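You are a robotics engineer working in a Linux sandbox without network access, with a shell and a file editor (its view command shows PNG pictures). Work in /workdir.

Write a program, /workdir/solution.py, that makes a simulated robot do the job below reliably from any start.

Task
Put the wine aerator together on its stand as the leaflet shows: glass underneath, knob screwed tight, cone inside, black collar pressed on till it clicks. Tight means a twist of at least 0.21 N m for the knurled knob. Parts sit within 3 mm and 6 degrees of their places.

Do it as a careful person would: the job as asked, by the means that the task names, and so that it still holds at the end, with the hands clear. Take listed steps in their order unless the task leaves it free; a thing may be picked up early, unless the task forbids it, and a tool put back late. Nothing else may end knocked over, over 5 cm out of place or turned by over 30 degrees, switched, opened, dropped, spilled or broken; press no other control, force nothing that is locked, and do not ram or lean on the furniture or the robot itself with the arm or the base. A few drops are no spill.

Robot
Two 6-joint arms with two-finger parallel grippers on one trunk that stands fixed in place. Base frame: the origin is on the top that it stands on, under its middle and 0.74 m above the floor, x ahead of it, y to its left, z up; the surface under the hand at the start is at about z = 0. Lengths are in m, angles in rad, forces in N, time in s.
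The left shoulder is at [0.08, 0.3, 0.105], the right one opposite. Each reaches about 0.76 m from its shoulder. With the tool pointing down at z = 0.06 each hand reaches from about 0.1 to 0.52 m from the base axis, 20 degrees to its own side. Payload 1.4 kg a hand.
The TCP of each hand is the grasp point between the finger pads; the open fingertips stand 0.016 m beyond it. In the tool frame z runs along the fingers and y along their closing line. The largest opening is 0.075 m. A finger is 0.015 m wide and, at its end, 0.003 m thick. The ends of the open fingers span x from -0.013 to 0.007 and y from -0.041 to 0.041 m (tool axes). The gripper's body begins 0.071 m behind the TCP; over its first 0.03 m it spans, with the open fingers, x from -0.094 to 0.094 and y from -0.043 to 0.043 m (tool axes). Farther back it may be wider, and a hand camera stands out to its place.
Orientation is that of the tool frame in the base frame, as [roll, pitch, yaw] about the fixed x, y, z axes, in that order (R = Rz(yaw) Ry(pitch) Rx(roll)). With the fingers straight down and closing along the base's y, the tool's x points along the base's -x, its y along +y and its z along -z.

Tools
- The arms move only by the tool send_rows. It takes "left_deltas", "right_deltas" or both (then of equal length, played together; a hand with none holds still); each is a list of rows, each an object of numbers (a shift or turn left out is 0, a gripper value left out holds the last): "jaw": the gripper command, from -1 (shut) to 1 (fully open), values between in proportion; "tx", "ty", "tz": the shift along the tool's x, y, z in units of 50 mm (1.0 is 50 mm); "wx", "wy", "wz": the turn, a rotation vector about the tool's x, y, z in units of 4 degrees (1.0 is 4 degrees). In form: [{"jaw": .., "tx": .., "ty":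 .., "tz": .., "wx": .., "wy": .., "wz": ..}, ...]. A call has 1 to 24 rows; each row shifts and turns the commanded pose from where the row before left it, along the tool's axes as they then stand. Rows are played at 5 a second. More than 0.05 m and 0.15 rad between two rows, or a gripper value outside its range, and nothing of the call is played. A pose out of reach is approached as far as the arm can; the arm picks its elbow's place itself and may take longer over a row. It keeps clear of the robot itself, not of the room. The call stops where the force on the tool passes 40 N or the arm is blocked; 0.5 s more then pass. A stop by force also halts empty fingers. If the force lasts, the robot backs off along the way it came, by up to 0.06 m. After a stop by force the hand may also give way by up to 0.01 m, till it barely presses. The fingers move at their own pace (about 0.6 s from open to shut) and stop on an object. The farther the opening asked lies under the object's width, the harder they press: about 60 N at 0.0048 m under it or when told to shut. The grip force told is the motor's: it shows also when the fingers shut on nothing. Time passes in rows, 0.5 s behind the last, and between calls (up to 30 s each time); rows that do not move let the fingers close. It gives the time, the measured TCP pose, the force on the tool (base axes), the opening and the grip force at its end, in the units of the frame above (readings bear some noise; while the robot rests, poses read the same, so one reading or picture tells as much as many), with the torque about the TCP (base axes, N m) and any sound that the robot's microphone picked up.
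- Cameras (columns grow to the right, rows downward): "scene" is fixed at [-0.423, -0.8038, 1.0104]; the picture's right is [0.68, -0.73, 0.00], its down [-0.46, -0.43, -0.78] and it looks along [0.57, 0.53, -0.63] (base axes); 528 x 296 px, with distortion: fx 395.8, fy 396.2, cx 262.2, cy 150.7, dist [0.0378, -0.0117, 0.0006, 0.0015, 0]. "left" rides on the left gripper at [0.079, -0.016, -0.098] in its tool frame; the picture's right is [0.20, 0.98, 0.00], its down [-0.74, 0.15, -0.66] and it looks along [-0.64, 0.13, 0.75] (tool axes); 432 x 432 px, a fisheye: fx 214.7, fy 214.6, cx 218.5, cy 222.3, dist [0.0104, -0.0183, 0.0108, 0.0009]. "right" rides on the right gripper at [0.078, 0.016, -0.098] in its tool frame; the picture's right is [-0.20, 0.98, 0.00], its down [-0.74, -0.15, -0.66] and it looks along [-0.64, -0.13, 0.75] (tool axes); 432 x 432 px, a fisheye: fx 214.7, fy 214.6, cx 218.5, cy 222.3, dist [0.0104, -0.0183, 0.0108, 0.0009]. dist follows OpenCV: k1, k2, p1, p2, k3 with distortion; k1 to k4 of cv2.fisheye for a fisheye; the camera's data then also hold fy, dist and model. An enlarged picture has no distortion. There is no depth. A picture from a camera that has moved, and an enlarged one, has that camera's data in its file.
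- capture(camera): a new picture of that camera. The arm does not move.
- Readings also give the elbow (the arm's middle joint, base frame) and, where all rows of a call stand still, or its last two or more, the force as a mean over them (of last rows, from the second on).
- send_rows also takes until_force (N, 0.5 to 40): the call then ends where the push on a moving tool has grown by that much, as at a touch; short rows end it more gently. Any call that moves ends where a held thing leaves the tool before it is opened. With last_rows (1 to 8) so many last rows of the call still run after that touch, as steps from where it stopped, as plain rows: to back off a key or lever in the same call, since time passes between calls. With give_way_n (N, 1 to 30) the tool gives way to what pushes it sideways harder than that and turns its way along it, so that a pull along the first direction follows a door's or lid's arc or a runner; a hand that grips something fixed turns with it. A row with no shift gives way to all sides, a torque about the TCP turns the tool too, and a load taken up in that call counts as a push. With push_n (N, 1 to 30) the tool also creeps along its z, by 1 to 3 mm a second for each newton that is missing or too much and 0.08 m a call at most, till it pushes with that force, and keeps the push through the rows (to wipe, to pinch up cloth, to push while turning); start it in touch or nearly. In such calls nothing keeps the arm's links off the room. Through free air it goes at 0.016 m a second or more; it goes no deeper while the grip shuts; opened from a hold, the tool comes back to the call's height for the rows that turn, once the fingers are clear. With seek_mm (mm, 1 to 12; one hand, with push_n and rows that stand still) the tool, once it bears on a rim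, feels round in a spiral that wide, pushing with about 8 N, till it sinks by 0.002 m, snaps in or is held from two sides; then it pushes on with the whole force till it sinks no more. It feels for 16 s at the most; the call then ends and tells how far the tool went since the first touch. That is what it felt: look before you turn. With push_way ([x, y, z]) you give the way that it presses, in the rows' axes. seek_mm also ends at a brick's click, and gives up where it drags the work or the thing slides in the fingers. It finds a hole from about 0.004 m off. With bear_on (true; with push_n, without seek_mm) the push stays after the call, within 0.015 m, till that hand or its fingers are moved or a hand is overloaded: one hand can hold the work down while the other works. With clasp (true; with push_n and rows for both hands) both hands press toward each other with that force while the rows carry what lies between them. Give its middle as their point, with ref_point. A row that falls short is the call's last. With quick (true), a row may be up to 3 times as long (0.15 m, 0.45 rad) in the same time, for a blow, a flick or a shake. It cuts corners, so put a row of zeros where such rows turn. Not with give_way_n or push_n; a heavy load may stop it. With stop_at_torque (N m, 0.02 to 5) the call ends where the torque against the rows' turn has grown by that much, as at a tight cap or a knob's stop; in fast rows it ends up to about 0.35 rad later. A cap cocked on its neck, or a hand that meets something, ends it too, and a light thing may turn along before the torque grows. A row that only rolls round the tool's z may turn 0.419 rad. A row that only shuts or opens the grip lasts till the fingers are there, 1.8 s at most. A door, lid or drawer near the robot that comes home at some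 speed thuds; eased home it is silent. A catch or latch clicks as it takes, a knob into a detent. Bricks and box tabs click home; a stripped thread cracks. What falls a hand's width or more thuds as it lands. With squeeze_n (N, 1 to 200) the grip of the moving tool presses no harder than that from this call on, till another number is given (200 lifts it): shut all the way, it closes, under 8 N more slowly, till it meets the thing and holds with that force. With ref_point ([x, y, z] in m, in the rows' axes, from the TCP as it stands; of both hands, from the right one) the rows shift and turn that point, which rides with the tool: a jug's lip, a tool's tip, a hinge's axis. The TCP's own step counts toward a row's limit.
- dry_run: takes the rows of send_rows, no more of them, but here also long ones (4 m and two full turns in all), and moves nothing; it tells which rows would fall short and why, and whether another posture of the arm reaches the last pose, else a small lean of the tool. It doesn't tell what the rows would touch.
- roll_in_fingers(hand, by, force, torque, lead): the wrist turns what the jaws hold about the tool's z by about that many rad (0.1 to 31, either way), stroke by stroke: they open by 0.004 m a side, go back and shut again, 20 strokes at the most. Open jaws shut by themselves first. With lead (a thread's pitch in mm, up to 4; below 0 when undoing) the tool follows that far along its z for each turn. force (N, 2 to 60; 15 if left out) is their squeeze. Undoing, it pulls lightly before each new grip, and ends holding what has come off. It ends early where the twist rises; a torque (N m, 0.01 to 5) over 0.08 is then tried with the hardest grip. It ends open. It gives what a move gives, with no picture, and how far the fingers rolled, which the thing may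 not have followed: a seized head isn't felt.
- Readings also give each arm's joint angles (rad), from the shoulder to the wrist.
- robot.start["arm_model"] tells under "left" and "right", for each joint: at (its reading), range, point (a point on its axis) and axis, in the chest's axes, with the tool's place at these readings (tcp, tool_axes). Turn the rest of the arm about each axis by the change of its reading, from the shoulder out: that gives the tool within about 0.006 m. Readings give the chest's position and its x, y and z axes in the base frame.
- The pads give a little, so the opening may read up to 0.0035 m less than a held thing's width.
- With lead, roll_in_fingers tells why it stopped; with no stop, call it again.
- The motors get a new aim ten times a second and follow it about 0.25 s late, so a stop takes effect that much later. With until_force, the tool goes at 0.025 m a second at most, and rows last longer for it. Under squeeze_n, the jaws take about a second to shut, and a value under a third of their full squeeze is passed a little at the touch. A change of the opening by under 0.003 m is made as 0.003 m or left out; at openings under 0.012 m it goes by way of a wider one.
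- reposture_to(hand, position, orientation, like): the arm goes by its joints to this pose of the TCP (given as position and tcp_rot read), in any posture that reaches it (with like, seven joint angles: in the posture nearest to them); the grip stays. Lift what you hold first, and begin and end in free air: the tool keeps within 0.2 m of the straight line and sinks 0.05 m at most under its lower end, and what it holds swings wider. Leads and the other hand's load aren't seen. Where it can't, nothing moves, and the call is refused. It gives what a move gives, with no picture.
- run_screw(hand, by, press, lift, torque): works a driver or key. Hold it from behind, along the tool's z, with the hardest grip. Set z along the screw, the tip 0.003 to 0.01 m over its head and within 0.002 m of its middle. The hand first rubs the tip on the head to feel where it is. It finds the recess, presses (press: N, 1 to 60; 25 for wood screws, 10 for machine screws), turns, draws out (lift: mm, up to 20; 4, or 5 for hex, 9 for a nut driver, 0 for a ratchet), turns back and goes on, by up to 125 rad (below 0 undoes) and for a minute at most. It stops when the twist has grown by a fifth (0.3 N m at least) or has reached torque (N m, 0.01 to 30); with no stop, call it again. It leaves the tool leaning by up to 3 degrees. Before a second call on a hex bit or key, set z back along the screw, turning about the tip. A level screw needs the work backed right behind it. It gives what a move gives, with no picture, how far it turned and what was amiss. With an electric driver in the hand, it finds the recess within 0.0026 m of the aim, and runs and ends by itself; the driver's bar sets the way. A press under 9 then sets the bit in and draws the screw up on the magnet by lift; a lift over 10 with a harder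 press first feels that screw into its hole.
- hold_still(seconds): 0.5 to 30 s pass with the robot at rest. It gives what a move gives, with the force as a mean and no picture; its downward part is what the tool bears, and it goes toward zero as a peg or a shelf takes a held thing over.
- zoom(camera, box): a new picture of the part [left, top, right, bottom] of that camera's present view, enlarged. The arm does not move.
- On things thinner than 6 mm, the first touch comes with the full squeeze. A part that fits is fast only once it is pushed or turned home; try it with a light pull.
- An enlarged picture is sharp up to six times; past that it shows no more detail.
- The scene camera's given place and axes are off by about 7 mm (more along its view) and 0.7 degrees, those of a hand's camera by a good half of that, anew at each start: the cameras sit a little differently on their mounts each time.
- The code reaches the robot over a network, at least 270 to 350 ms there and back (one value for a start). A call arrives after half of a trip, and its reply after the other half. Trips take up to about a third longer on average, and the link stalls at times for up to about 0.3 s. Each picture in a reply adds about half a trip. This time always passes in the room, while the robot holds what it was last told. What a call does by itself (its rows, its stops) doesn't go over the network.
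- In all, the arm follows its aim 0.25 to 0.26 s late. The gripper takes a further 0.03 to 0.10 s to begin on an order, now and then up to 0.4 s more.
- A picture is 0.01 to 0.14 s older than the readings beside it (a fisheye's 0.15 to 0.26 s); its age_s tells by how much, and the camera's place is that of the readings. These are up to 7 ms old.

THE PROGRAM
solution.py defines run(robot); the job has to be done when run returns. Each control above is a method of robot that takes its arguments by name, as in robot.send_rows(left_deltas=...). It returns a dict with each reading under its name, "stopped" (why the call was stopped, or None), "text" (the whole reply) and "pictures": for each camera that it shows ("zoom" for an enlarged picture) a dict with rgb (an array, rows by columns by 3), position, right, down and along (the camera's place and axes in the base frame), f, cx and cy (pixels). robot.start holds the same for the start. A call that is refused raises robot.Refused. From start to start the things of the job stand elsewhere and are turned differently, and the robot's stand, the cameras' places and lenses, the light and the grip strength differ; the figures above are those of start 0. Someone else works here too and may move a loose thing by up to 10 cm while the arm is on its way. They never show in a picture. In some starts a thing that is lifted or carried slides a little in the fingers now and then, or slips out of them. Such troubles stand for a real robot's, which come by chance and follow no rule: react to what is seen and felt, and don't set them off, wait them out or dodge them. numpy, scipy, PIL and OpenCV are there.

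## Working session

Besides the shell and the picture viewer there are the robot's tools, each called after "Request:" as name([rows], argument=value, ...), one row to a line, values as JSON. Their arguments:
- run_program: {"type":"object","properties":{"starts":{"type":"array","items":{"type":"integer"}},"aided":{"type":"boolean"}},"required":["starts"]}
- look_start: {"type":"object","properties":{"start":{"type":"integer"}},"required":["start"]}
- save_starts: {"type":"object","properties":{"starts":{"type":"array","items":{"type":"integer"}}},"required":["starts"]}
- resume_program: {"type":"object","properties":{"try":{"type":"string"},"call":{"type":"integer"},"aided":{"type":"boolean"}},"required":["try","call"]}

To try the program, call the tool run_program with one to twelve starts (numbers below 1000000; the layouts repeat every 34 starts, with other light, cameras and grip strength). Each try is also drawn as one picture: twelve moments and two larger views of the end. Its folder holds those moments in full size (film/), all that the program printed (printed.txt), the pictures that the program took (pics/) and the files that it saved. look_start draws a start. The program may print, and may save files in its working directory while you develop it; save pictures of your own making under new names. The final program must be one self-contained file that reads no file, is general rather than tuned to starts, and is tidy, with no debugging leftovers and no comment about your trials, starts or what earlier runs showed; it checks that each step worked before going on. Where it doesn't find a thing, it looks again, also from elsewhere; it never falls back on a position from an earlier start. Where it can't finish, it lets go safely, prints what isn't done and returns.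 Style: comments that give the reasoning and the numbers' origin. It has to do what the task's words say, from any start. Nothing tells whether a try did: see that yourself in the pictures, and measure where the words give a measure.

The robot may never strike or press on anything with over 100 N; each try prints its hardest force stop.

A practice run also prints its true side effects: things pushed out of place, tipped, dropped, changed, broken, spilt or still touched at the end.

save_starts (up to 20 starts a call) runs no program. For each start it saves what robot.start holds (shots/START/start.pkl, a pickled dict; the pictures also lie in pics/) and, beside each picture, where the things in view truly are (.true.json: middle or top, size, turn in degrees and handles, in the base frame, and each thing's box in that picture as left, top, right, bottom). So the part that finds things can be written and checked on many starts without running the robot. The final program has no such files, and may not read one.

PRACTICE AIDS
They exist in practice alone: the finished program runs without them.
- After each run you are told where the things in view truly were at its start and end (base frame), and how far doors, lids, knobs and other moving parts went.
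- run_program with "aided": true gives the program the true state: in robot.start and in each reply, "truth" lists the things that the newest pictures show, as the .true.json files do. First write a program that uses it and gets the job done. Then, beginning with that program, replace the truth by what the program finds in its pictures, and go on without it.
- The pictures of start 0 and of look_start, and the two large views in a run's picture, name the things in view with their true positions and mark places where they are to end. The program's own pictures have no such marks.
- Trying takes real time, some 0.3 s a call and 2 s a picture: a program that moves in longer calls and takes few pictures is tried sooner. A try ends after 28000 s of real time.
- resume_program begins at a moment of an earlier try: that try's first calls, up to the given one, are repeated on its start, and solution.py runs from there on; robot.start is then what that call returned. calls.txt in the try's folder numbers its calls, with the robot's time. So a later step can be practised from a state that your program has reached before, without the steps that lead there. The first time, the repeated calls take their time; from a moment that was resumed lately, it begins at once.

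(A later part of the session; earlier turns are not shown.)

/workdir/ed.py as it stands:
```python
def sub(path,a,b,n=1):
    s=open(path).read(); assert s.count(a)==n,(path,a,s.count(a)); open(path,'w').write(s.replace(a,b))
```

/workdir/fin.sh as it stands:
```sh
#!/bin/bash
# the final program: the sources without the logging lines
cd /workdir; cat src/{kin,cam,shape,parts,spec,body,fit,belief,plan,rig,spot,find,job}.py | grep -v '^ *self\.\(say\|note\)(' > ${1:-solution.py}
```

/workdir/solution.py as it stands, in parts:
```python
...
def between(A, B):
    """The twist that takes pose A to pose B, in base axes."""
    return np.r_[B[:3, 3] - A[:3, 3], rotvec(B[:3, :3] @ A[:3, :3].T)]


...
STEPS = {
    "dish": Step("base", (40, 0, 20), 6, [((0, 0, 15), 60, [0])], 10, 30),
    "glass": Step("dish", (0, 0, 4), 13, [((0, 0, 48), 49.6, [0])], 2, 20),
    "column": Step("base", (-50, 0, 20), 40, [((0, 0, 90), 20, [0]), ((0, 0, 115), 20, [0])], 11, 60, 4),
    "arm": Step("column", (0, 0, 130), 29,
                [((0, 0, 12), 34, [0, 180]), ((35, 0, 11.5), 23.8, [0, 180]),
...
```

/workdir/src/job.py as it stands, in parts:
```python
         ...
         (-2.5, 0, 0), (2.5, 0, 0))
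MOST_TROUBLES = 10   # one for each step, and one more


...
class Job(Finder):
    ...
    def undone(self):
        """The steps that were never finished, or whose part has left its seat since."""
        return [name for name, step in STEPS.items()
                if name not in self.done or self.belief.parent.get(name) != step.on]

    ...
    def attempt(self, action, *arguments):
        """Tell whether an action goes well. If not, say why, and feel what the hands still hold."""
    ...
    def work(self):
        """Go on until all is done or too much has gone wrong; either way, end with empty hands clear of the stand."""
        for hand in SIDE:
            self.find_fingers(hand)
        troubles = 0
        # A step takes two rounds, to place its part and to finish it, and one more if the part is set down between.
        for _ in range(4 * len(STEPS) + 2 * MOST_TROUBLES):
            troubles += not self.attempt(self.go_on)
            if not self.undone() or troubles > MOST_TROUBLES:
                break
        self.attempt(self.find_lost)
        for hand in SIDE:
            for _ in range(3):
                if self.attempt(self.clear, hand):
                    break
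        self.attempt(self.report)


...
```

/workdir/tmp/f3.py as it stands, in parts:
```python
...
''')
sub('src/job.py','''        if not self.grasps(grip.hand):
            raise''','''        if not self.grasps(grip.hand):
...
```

```bash
cd /workdir && python - <<'E'
from ed import sub
sub('src/job.py','''MOST_TROUBLES = 10   # one for each step, and one more
''','''MOST_TROUBLES = 8   # in one step; two of them rule out a grip, so about four grips get their turn
''')
sub('src/job.py','''        troubles = 0
        # A step takes two rounds, to place its part and to finish it, and one more if the part is set down between.
        for _ in range(4 * len(STEPS) + 2 * MOST_TROUBLES):
            troubles += not self.attempt(self.go_on)
            if not self.undone() or troubles > MOST_TROUBLES:
                break
''','''        troubles = collections.Counter()
        # A step takes two rounds, to place its part and to finish it, and one more if the part is set down between.
        for _ in range(4 * len(STEPS) + 4 * MOST_TROUBLES):
            went_well = self.attempt(self.go_on)
            troubles[len(self.done)] += not went_well
            if not self.undone() or troubles[len(self.done)] > MOST_TROUBLES:
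                break
''')
E
./fin.sh; awk 'length>120' solution.py | wc -l; python -m py_compile solution.py && wc -l solution.py; cp solution.py tmp/final_061.py; cp -r src src_061
```

```text
0
2602 solution.py
```

Request:
run_program(starts=[185,186,187,188,189,190,191,192,193,194,195,196], aided=false)

```text
start 185: the program ran to its end; ended at 1685 s after 739 calls; force stops 0; side effects: none; picture: runs/061_start185/film.png
truly, at the start (base frame, m): slate base middle [0.295, -0.1, 0.03], turned -90.0 degrees; drip dish middle [0.393, 0.132, 0.009], turned 59.0 degrees; small tasting glass middle [0.408, -0.134, 0.037], turned 35.0 degrees; square column middle [0.27, 0.174, 0.01], turned 106.0 degrees; wooden arm middle [0.128, 0.099, 0.008], turned -9.0 degrees; aerator body middle [0.201, -0.311, 0.043], turned 40.0 degrees; spreader cone middle [0.376, -0.235, 0.023], turned -72.0 degrees; sediment sieve middle [0.522, -0.1, 0.012], turned -74.0 degrees; knurled knob middle [0.19, 0.013, 0.011], turned -87.0 degrees; pouring collar middle [0.151, -0.141, 0.022], turned 146.0 degrees; wine aerator leaflet middle [0.577, 0.189, 0.133], turned -84.0 degrees
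truly, at the end (base frame, m): slate base middle [0.295, -0.1, 0.03], turned -90.0 degrees; drip dish middle [0.295, -0.14, 0.029], turned 154.0 degrees; small tasting glass middle [0.294, -0.139, 0.061], turned 44.0 degrees; square column middle [0.295, -0.051, 0.1], turned -90.0 degrees; wooden arm middle [0.295, -0.1, 0.158], turned -90.0 degrees; aerator body middle [0.294, -0.141, 0.159], turned 55.0 degrees; spreader cone middle [0.295, -0.14, 0.192], turned -57.0 degrees; sediment sieve middle [0.294, -0.142, 0.237], turned -70.0 degrees; knurled knob middle [0.295, -0.051, 0.178], turned -120.0 degrees; pouring collar middle [0.294, -0.141, 0.216], turned 169.0 degrees
All steps are done.

start 186: the program ran to its end; ended at 1677 s after 723 calls; force stops 0; side effects: none; picture: runs/061_start186/film.png
truly, at the start (base frame, m): slate base middle [0.308, 0.02, 0.03], turned -1.0 degrees; drip dish middle [0.44, 0.39, 0.009], turned 154.0 degrees; small tasting glass middle [0.485, -0.124, 0.037], turned -158.0 degrees; square column middle [0.293, 0.345, 0.01], turned 53.0 degrees; wooden arm middle [0.124, 0.147, 0.008], turned 60.0 degrees; aerator body middle [0.355, -0.18, 0.043], turned -144.0 degrees; spreader cone middle [0.157, 0.002, 0.023], turned -128.0 degrees; sediment sieve middle [0.282, -0.294, 0.012], turned 180.0 degrees; knurled knob middle [0.34, 0.222, 0.011], turned 120.0 degrees; pouring collar middle [0.471, 0.064, 0.022], turned -24.0 degrees; wine aerator leaflet middle [0.637, 0.321, 0.133], turned -86.0 degrees
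truly, at the end (base frame, m): slate base middle [0.308, 0.02, 0.03], turned -1.0 degrees; drip dish middle [0.347, 0.02, 0.029], turned 99.0 degrees; small tasting glass middle [0.347, 0.02, 0.061], turned -121.0 degrees; square column middle [0.259, 0.022, 0.1], turned -91.0 degrees; wooden arm middle [0.308, 0.02, 0.158], turned -2.0 degrees; aerator body middle [0.349, 0.019, 0.159], turned -131.0 degrees; spreader cone middle [0.348, 0.019, 0.192], turned -96.0 degrees; sediment sieve middle [0.349, 0.019, 0.237], turned -152.0 degrees; knurled knob middle [0.259, 0.022, 0.178], turned 103.0 degrees; pouring collar middle [0.349, 0.019, 0.216], turned -35.0 degrees; wine aerator leaflet middle [0.637, 0.321, 0.133], turned -86.0 degrees
Trouble: the right arm stopped: too near the robot itself.
All steps are done.

start 187: the program ran to its end; ended at 1601 s after 750 calls; force stops 0; side effects: none; picture: runs/061_start187/film.png
truly, at the start (base frame, m): slate base middle [0.193, -0.09, 0.03], turned -4.0 degrees; drip dish middle [0.412, -0.135, 0.009], turned 59.0 degrees; small tasting glass middle [0.442, 0.037, 0.037], turned 156.0 degrees; square column middle [0.325, 0.06, 0.01], turned 55.0 degrees; wooden arm middle [0.105, 0.137, 0.008], turned -125.0 degrees; aerator body middle [0.423, -0.461, 0.043], turned 70.0 degrees; spreader cone middle [0.132, -0.484, 0.023], turned 179.0 degrees; sediment sieve middle [0.272, -0.281, 0.012], turned -156.0 degrees; knurled knob middle [0.351, 0.196, 0.011], turned 96.0 degrees; pouring collar middle [0.438, -0.265, 0.022], turned 72.0 degrees; wine aerator leaflet middle [0.625, 0.182, 0.133], turned -80.0 degrees
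truly, at the end (base frame, m): slate base middle [0.193, -0.09, 0.03], turned -3.0 degrees; drip dish middle [0.233, -0.092, 0.029], turned 77.0 degrees; small tasting glass middle [0.235, -0.093, 0.061], turned 132.0 degrees; square column middle [0.143, -0.087, 0.1], turned -93.0 degrees; wooden arm middle [0.193, -0.09, 0.158], turned -4.0 degrees; aerator body middle [0.234, -0.093, 0.159], turned 143.0 degrees; sediment sieve middle [0.234, -0.094, 0.237], turned 178.0 degrees; knurled knob middle [0.144, -0.087, 0.178], turned 37.0 degrees; pouring collar middle [0.234, -0.093, 0.216], turned 113.0 degrees; wine aerator leaflet middle [0.625, 0.182, 0.133], turned -80.0 degrees
All steps are done.

start 188: the program ran to its end; ended at 1589 s after 657 calls; force stops 0; side effects: none; picture: runs/061_start188/film.png
truly, at the start (base frame, m): slate base middle [0.475, -0.467, 0.03], turned 89.0 degrees; drip dish middle [0.182, -0.421, 0.009], turned 75.0 degrees; small tasting glass middle [0.342, 0.047, 0.037], turned 65.0 degrees; square column middle [0.333, -0.483, 0.01], turned -87.0 degrees; wooden arm middle [0.163, -0.551, 0.008], turned -21.0 degrees; aerator body middle [0.446, -0.214, 0.043], turned -24.0 degrees; spreader cone middle [0.247, 0.053, 0.023], turned 120.0 degrees; sediment sieve middle [0.218, -0.064, 0.012], turned 16.0 degrees; knurled knob middle [0.35, -0.256, 0.011], turned 101.0 degrees; pouring collar middle [0.156, -0.229, 0.022], turned 152.0 degrees; wine aerator leaflet middle [-0.07, -0.593, 0.133], turned 94.0 degrees
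truly, at the end (base frame, m): slate base middle [0.475, -0.467, 0.03], turned 89.0 degrees; drip dish middle [0.476, -0.428, 0.029], turned 137.0 degrees; small tasting glass middle [0.474, -0.426, 0.061], turned -3.0 degrees; square column middle [0.474, -0.517, 0.1], turned -1.0 degrees; wooden arm middle [0.476, -0.467, 0.158], turned 88.0 degrees; aerator body middle [0.478, -0.426, 0.159], turned -52.0 degrees; sediment sieve middle [0.478, -0.426, 0.237], turned -48.0 degrees; knurled knob middle [0.474, -0.516, 0.178], turned 61.0 degrees; pouring collar middle [0.478, -0.425, 0.216], turned -146.0 degrees; wine aerator leaflet middle [-0.07, -0.593, 0.133], turned 94.0 degrees
All steps are done.

start 189: the program ran to its end; ended at 1679 s after 689 calls; force stops 0; side effects: none; picture: runs/061_start189/film.png
truly, at the start (base frame, m): slate base middle [0.288, -0.212, 0.03], turned -81.0 degrees; drip dish middle [0.409, -0.071, 0.009], turned -85.0 degrees; small tasting glass middle [0.302, -0.454, 0.037], turned 111.0 degrees; square column middle [0.275, 0.02, 0.01], turned 104.0 degrees; wooden arm middle [0.108, -0.136, 0.008], turned -49.0 degrees; aerator body middle [0.213, -0.368, 0.043], turned 114.0 degrees; spreader cone middle [0.135, -0.52, 0.023], turned -65.0 degrees; sediment sieve middle [0.485, -0.189, 0.012], turned 97.0 degrees; knurled knob middle [0.313, 0.213, 0.011], turned -22.0 degrees; pouring collar middle [0.49, -0.401, 0.022], turned -94.0 degrees; wine aerator leaflet middle [0.595, 0.136, 0.133], turned -101.0 degrees
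truly, at the end (base frame, m): slate base middle [0.287, -0.21, 0.03], turned -82.0 degrees; drip dish middle [0.293, -0.249, 0.029], turned -99.0 degrees; small tasting glass middle [0.294, -0.249, 0.061], turned -168.0 degrees; square column middle [0.28, -0.161, 0.1], turned -82.0 degrees; wooden arm middle [0.287, -0.21, 0.158], turned -82.0 degrees; aerator body middle [0.292, -0.25, 0.159], turned 129.0 degrees; spreader cone middle [0.293, -0.251, 0.192], turned 35.0 degrees; sediment sieve middle [0.292, -0.25, 0.237], turned 57.0 degrees; knurled knob middle [0.28, -0.162, 0.178], turned -76.0 degrees; pouring collar middle [0.292, -0.251, 0.216], turned -64.0 degrees; wine aerator leaflet middle [0.595, 0.136, 0.133], turned -101.0 degrees
Trouble: the arm has shifted in the fingers.
All steps are done.

start 190: the program ran to its end; ended at 1491 s after 658 calls; force stops 0; side effects: none; picture: runs/061_start190/film.png
truly, at the start (base frame, m): slate base middle [0.22, -0.088, 0.03], turned 27.0 degrees; drip dish middle [0.366, 0.148, 0.009], turned 21.0 degrees; small tasting glass middle [0.232, -0.238, 0.037], turned 58.0 degrees; square column middle [0.24, 0.128, 0.01], turned 85.0 degrees; wooden arm middle [0.148, 0.109, 0.008], turned 55.0 degrees; aerator body middle [0.467, -0.106, 0.043], turned 177.0 degrees; spreader cone middle [0.395, -0.219, 0.023], turned -83.0 degrees; sediment sieve middle [0.372, -0.345, 0.012], turned -129.0 degrees; knurled knob middle [0.439, 0.008, 0.011], turned -9.0 degrees; pouring collar middle [0.537, -0.255, 0.022], turned 19.0 degrees; wine aerator leaflet middle [0.622, 0.206, 0.133], turned -96.0 degrees
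truly, at the end (base frame, m): slate base middle [0.219, -0.088, 0.03], turned 26.0 degrees; drip dish middle [0.255, -0.07, 0.029], turned -20.0 degrees; small tasting glass middle [0.255, -0.07, 0.061], turned 85.0 degrees; square column middle [0.175, -0.109, 0.1], turned -64.0 degrees; wooden arm middle [0.22, -0.088, 0.158], turned 25.0 degrees; aerator body middle [0.257, -0.071, 0.159], turned 155.0 degrees; spreader cone middle [0.258, -0.07, 0.192], turned -52.0 degrees; sediment sieve middle [0.258, -0.071, 0.237], turned -76.0 degrees; knurled knob middle [0.176, -0.109, 0.178], turned -59.0 degrees; pouring collar middle [0.258, -0.071, 0.216], turned 67.0 degrees; wine aerator leaflet middle [0.622, 0.206, 0.133], turned -96.0 degrees
All steps are done.

start 191: the program ran to its end; ended at 1615 s after 717 calls; force stops 0; side effects: none; picture: runs/061_start191/film.png
truly, at the start (base frame, m): slate base middle [0.301, 0.012, 0.03], turned 81.0 degrees; drip dish middle [0.14, 0.145, 0.009], turned 150.0 degrees; small tasting glass middle [0.432, -0.068, 0.037], turned 92.0 degrees; square column middle [0.243, 0.278, 0.01], turned 82.0 degrees; wooden arm middle [0.391, 0.209, 0.008], turned -84.0 degrees; aerator body middle [0.149, -0.135, 0.043], turned -98.0 degrees; spreader cone middle [0.537, -0.168, 0.023], turned 68.0 degrees; sediment sieve middle [0.382, -0.352, 0.012], turned -35.0 degrees; knurled knob middle [0.149, -0.036, 0.011], turned -152.0 degrees; pouring collar middle [0.204, -0.358, 0.022], turned -10.0 degrees; wine aerator leaflet middle [0.592, 0.33, 0.133], turned -74.0 degrees
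truly, at the end (base frame, m): slate base middle [0.301, 0.012, 0.03], turned 81.0 degrees; drip dish middle [0.308, 0.05, 0.029], turned 103.0 degrees; small tasting glass middle [0.307, 0.05, 0.061], turned 89.0 degrees; square column middle [0.293, -0.037, 0.1], turned -9.0 degrees; wooden arm middle [0.302, 0.012, 0.158], turned 80.0 degrees; aerator body middle [0.308, 0.052, 0.159], turned -62.0 degrees; spreader cone middle [0.308, 0.051, 0.192], turned 100.0 degrees; sediment sieve middle [0.309, 0.053, 0.237], turned 23.0 degrees; knurled knob middle [0.293, -0.036, 0.178], turned -151.0 degrees; pouring collar middle [0.308, 0.052, 0.216], turned 134.0 degrees; wine aerator leaflet middle [0.592, 0.33, 0.133], turned -74.0 degrees
All steps are done.

start 192: the program ran to its end; ended at 1680 s after 704 calls; force stops 0; side effects: none; picture: runs/061_start192/film.png
truly, at the start (base frame, m): slate base middle [0.221, 0.003, 0.03], turned 132.0 degrees; drip dish middle [0.381, 0.152, 0.009], turned -132.0 degrees; small tasting glass middle [0.279, -0.202, 0.037], turned -96.0 degrees; square column middle [0.272, 0.279, 0.01], turned 109.0 degrees; wooden arm middle [0.53, -0.021, 0.008], turned -29.0 degrees; aerator body middle [0.395, -0.165, 0.043], turned 85.0 degrees; spreader cone middle [0.399, 0.022, 0.023], turned -16.0 degrees; sediment sieve middle [0.495, -0.148, 0.012], turned 48.0 degrees; knurled knob middle [0.19, 0.148, 0.011], turned -101.0 degrees; pouring collar middle [0.275, -0.291, 0.022], turned -119.0 degrees; wine aerator leaflet middle [0.603, 0.285, 0.133], turned -100.0 degrees
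truly, at the end (base frame, m): slate base middle [0.221, 0.003, 0.03], turned 132.0 degrees; drip dish middle [0.195, 0.033, 0.029], turned -175.0 degrees; small tasting glass middle [0.195, 0.032, 0.061], turned -86.0 degrees; square column middle [0.254, -0.034, 0.1], turned -48.0 degrees; wooden arm middle [0.221, 0.003, 0.158], turned 131.0 degrees; aerator body middle [0.194, 0.034, 0.159], turned 132.0 degrees; sediment sieve middle [0.194, 0.035, 0.237], turned 97.0 degrees; knurled knob middle [0.253, -0.033, 0.178], turned -106.0 degrees; pouring collar middle [0.194, 0.035, 0.216], turned 25.0 degrees; wine aerator leaflet middle [0.603, 0.285, 0.133], turned -100.0 degrees
All steps are done.

start 193: the program ran to its end; ended at 1710 s after 727 calls; force stops 0; side effects: none; picture: runs/061_start193/film.png
truly, at the start (base frame, m): slate base middle [0.348, -0.109, 0.03], turned -90.0 degrees; drip dish middle [0.407, 0.156, 0.009], turned -170.0 degrees; small tasting glass middle [0.383, -0.558, 0.037], turned 122.0 degrees; square column middle [0.288, 0.153, 0.01], turned 74.0 degrees; wooden arm middle [0.15, 0.159, 0.008], turned -69.0 degrees; aerator body middle [0.322, -0.353, 0.043], turned -19.0 degrees; spreader cone middle [0.255, -0.312, 0.023], turned 12.0 degrees; sediment sieve middle [0.534, -0.239, 0.012], turned -83.0 degrees; knurled knob middle [0.131, -0.025, 0.011], turned 108.0 degrees; pouring collar middle [0.113, -0.13, 0.022], turned -52.0 degrees; wine aerator leaflet middle [0.598, 0.067, 0.133], turned -84.0 degrees
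truly, at the end (base frame, m): slate base middle [0.348, -0.109, 0.03], turned -90.0 degrees; drip dish middle [0.348, -0.149, 0.029], turned 138.0 degrees; small tasting glass middle [0.347, -0.149, 0.061], turned -178.0 degrees; square column middle [0.348, -0.059, 0.1], turned -90.0 degrees; wooden arm middle [0.348, -0.109, 0.158], turned -91.0 degrees; aerator body middle [0.347, -0.15, 0.159], turned -24.0 degrees; spreader cone middle [0.347, -0.15, 0.192], turned 29.0 degrees; sediment sieve middle [0.347, -0.151, 0.237], turned -53.0 degrees; knurled knob middle [0.348, -0.06, 0.178], turned 120.0 degrees; pouring collar middle [0.347, -0.151, 0.216], turned -15.0 degrees
All steps are done.

start 194: the program ran to its end; ended at 1622 s after 712 calls; force stops 0; side effects: none; picture: runs/061_start194/film.png
truly, at the start (base frame, m): slate base middle [0.386, 0.097, 0.03], turned 176.0 degrees; drip dish middle [0.3, 0.403, 0.009], turned 167.0 degrees; small tasting glass middle [0.234, -0.144, 0.037], turned -173.0 degrees; square column middle [0.143, 0.225, 0.01], turned 88.0 degrees; wooden arm middle [0.179, -0.003, 0.008], turned -57.0 degrees; aerator body middle [0.258, -0.279, 0.043], turned 37.0 degrees; spreader cone middle [0.347, -0.178, 0.023], turned 77.0 degrees; sediment sieve middle [0.27, -0.443, 0.012], turned 110.0 degrees; knurled knob middle [0.222, 0.158, 0.011], turned 62.0 degrees; pouring collar middle [0.387, -0.073, 0.022], turned -65.0 degrees; wine aerator leaflet middle [0.634, 0.313, 0.133], turned -81.0 degrees
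truly, at the end (base frame, m): slate base middle [0.387, 0.099, 0.03], turned 177.0 degrees; drip dish middle [0.347, 0.101, 0.029], turned 121.0 degrees; small tasting glass middle [0.345, 0.102, 0.061], turned -139.0 degrees; square column middle [0.436, 0.096, 0.1], turned -3.0 degrees; wooden arm middle [0.387, 0.099, 0.158], turned 177.0 degrees; aerator body middle [0.346, 0.102, 0.159], turned 71.0 degrees; sediment sieve middle [0.345, 0.103, 0.237], turned -108.0 degrees; knurled knob middle [0.435, 0.097, 0.178], turned 26.0 degrees; pouring collar middle [0.345, 0.102, 0.216], turned -53.0 degrees
Trouble: the knob can't be lined up with its seat.
All steps are done.

start 195: the program ran to its end; ended at 1590 s after 678 calls; force stops 0; side effects: none; picture: runs/061_start195/film.png
truly, at the start (base frame, m): slate base middle [0.347, 0.026, 0.03], turned -88.0 degrees; drip dish middle [0.3, 0.428, 0.009], turned 164.0 degrees; small tasting glass middle [0.418, 0.307, 0.037], turned -82.0 degrees; square column middle [0.484, 0.171, 0.01], turned 63.0 degrees; wooden arm middle [0.55, 0.39, 0.008], turned 46.0 degrees; aerator body middle [0.006, -0.137, 0.043], turned -164.0 degrees; spreader cone middle [0.206, 0.14, 0.023], turned -61.0 degrees; sediment sieve middle [0.188, -0.138, 0.012], turned -62.0 degrees; knurled knob middle [0.488, -0.045, 0.011], turned 20.0 degrees; pouring collar middle [0.299, 0.273, 0.022], turned 92.0 degrees; wine aerator leaflet middle [0.802, 0.192, 0.133], turned -138.0 degrees
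truly, at the end (base frame, m): slate base middle [0.347, 0.026, 0.03], turned -88.0 degrees; drip dish middle [0.349, -0.014, 0.029], turned 120.0 degrees; small tasting glass middle [0.348, -0.014, 0.061], turned -112.0 degrees; square column middle [0.345, 0.076, 0.1], turned 2.0 degrees; wooden arm middle [0.347, 0.026, 0.158], turned -88.0 degrees; aerator body middle [0.348, -0.014, 0.159], turned -83.0 degrees; sediment sieve middle [0.348, -0.015, 0.237], turned -41.0 degrees; knurled knob middle [0.345, 0.075, 0.178], turned 35.0 degrees; pouring collar middle [0.348, -0.015, 0.216], turned 67.0 degrees
Trouble: the glass is not where it was.
All steps are done.
Not seen in place at the end: glass.

start 196: the program ran to its end; ended at 1609 s after 688 calls; force stops 0; side effects: none; picture: runs/061_start196/film.png
truly, at the start (base frame, m): slate base middle [0.319, -0.078, 0.03], turned 103.0 degrees; drip dish middle [0.378, 0.264, 0.009], turned -62.0 degrees; small tasting glass middle [0.565, -0.279, 0.037], turned -36.0 degrees; square column middle [0.269, 0.157, 0.01], turned 98.0 degrees; wooden arm middle [0.076, 0.13, 0.008], turned 15.0 degrees; aerator body middle [0.165, -0.14, 0.043], turned -32.0 degrees; spreader cone middle [0.278, -0.526, 0.023], turned 77.0 degrees; sediment sieve middle [0.361, -0.413, 0.012], turned -160.0 degrees; knurled knob middle [0.42, 0.1, 0.011], turned 61.0 degrees; pouring collar middle [0.416, -0.247, 0.022], turned 149.0 degrees; wine aerator leaflet middle [0.559, 0.257, 0.133], turned -90.0 degrees
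truly, at the end (base frame, m): slate base middle [0.319, -0.078, 0.03], turned 103.0 degrees; drip dish middle [0.311, -0.039, 0.029], turned -114.0 degrees; small tasting glass middle [0.311, -0.039, 0.061], turned 11.0 degrees; square column middle [0.331, -0.126, 0.1], turned 103.0 degrees; wooden arm middle [0.32, -0.078, 0.158], turned 103.0 degrees; aerator body middle [0.311, -0.038, 0.159], turned -10.0 degrees; spreader cone middle [0.311, -0.038, 0.192], turned 171.0 degrees; sediment sieve middle [0.312, -0.037, 0.237], turned -97.0 degrees; knurled knob middle [0.331, -0.125, 0.178], turned 24.0 degrees; pouring collar middle [0.311, -0.037, 0.216], turned -167.0 degrees; wine aerator leaflet middle [0.559, 0.257, 0.133], turned -90.0 degrees
All steps are done.
```

View /workdir/runs/061_start195/film.png

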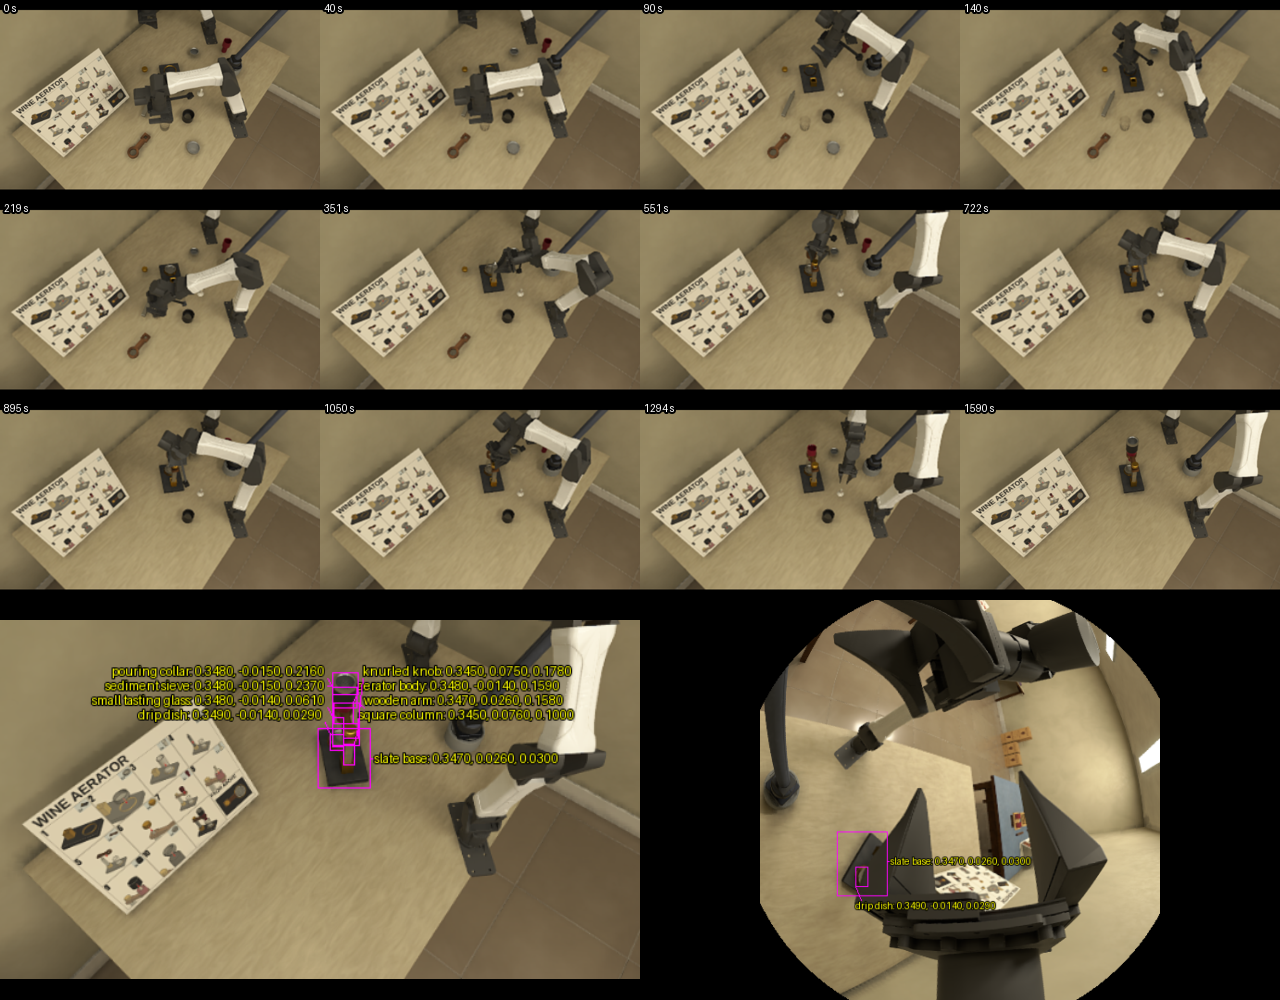

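```bash
cd /workdir; cat src/spec.py | head -62; ls runs/061_start194/film; cat runs/061_start194/printed.txt
```

```text
@dataclasses.dataclass
class Step:
    """How a part is held and where it goes; lengths in mm."""
    on: str            # the part that takes it
    seat: tuple        # its place in that part's frame
    depth: float       # how far above the seat it is clear of that part
    bites: list        # where the pads may go: the point between them, the width there, turns about the axis in degrees
    pad: float         # how far beyond the TCP such a point lies
    squeeze: float     # N: gentle on glass and thin parts, hardest where a part could swivel or is to be pressed
    ways: int = 0      # in how many turns about its axis it looks the same; 0 for a round one
    free: float = 0    # how much of the depth it only passes round a thin stud or stem


# In the leaflet's order. Seats and depths follow from the profiles; the knob's is where its thread begins to take.
# Low parts are held at the fingers' very tips, so that these stay clear of the rim round the seat.
STEPS = {
    "dish": Step("base", (40, 0, 20), 6, [((0, 0, 15), 60, [0])], 10, 30),
    "glass": Step("dish", (0, 0, 4), 13, [((0, 0, 48), 49.6, [0])], 2, 20),
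    "column": Step("base", (-50, 0, 20), 40, [((0, 0, 90), 20, [0]), ((0, 0, 115), 20, [0])], 11, 60, 4),
    "arm": Step("column", (0, 0, 130), 29,
                [((0, 0, 12), 34, [0, 180]), ((35, 0, 11.5), 23.8, [0, 180]),
                 ((90, 0, 12), 51.2, [-40, -20, 0, 20, 40, 140, 160, 180, 200, 220])], 10, 50, 1, 14),
    "knob": Step("column", (0, 0, 153), 6, [((0, 0, 14), 32, [0])], 9, 40),
    "body": Step("arm", (90, 0, -33.8), 50.2, [((0, 0, 70), 46, [0])], 4, 40),
    "cone": Step("body", (0, 0, 54), 32, [((0, 0, 39), 12, [0])], 9, 20),
    "collar": Step("body", (0, 0, 78.5), 20.5, [((0, 0, 24), 56.2, [0])], 2, 60, 0, 13),
    "sieve": Step("collar", (0, 0, 32.1), 11.9, [((0, 0, 21), 56.6, [0])], 10, 30),
}
# Further bites for a fallen part, as height and width: near its foot, which is then clear of the table or on top.
FALLEN_BITES = {"dish": [(5, 60)], "glass": [(20, 47.8)], "knob": [(9, 32)], "body": [(30, 29.6), (15, 29.6)],
                "cone": [(23, 12)], "collar": [(10, 56.2)], "sieve": [(12, 56.6)]}
# Screwed down, the knob bears on the wooden arm, 146 mm up the column. The 8 mm stud has the M8 pitch.
KNOB_HOME, PITCH = 0.146, 0.00125
TIGHT = 0.34     # N m as read: the 0.21 that is asked, and a margin for the wrist's friction, which is in the reading
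HOLD_DOWN = 8    # N on the knob while it is tightened, so that the stand doesn't turn along on the table
PRESS = 32       # N at most on the collar: a push fit takes up to about 25, and the joints' friction some more


def seat_of(name):
    return shift(*np.array(STEPS[name].seat) / 1000)


def play_of(name, mm, degrees):
    """A covariance for a part's pose; a round part's turn about its axis means nothing and is left alone."""
    return spread(mm, degrees * np.array([1, 1, name not in STEPS or STEPS[name].ways > 0]))


def on_table(T, mm, degrees, lift=0.3):
    """A covariance, in its own axes, for a thing at pose T that may have slid and turned on the table."""
    R = np.kron(np.eye(2), T[:3, :3])
    return R.T @ spread([mm, mm, lift], [lift, lift, degrees]) @ R


def resting(name, tilts):
    """Poses in which a thing lies on the table, its middle over the origin, tipped about its y by these degrees."""
    shape = SHAPES[name]
    poses = turn(1, -np.radians(tilts)) @ pose(p=-shape.middle)
    lowest = apply(poses, shape.edges(np.array([1.0, 0, 0]), 0.002)[:, :3])[..., 2].min(1)
    return pose(p=-lowest[:, None] * UP) @ poses

00_0s.png
01_39s.png
02_74s.png
03_141s.png
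04_237s.png
05_374s.png
06_525s.png
07_735s.png
08_906s.png
09_1122s.png
10_1315s.png
11_1622s.png
Trouble: the knob can't be lined up with its seat.
All steps are done.
```

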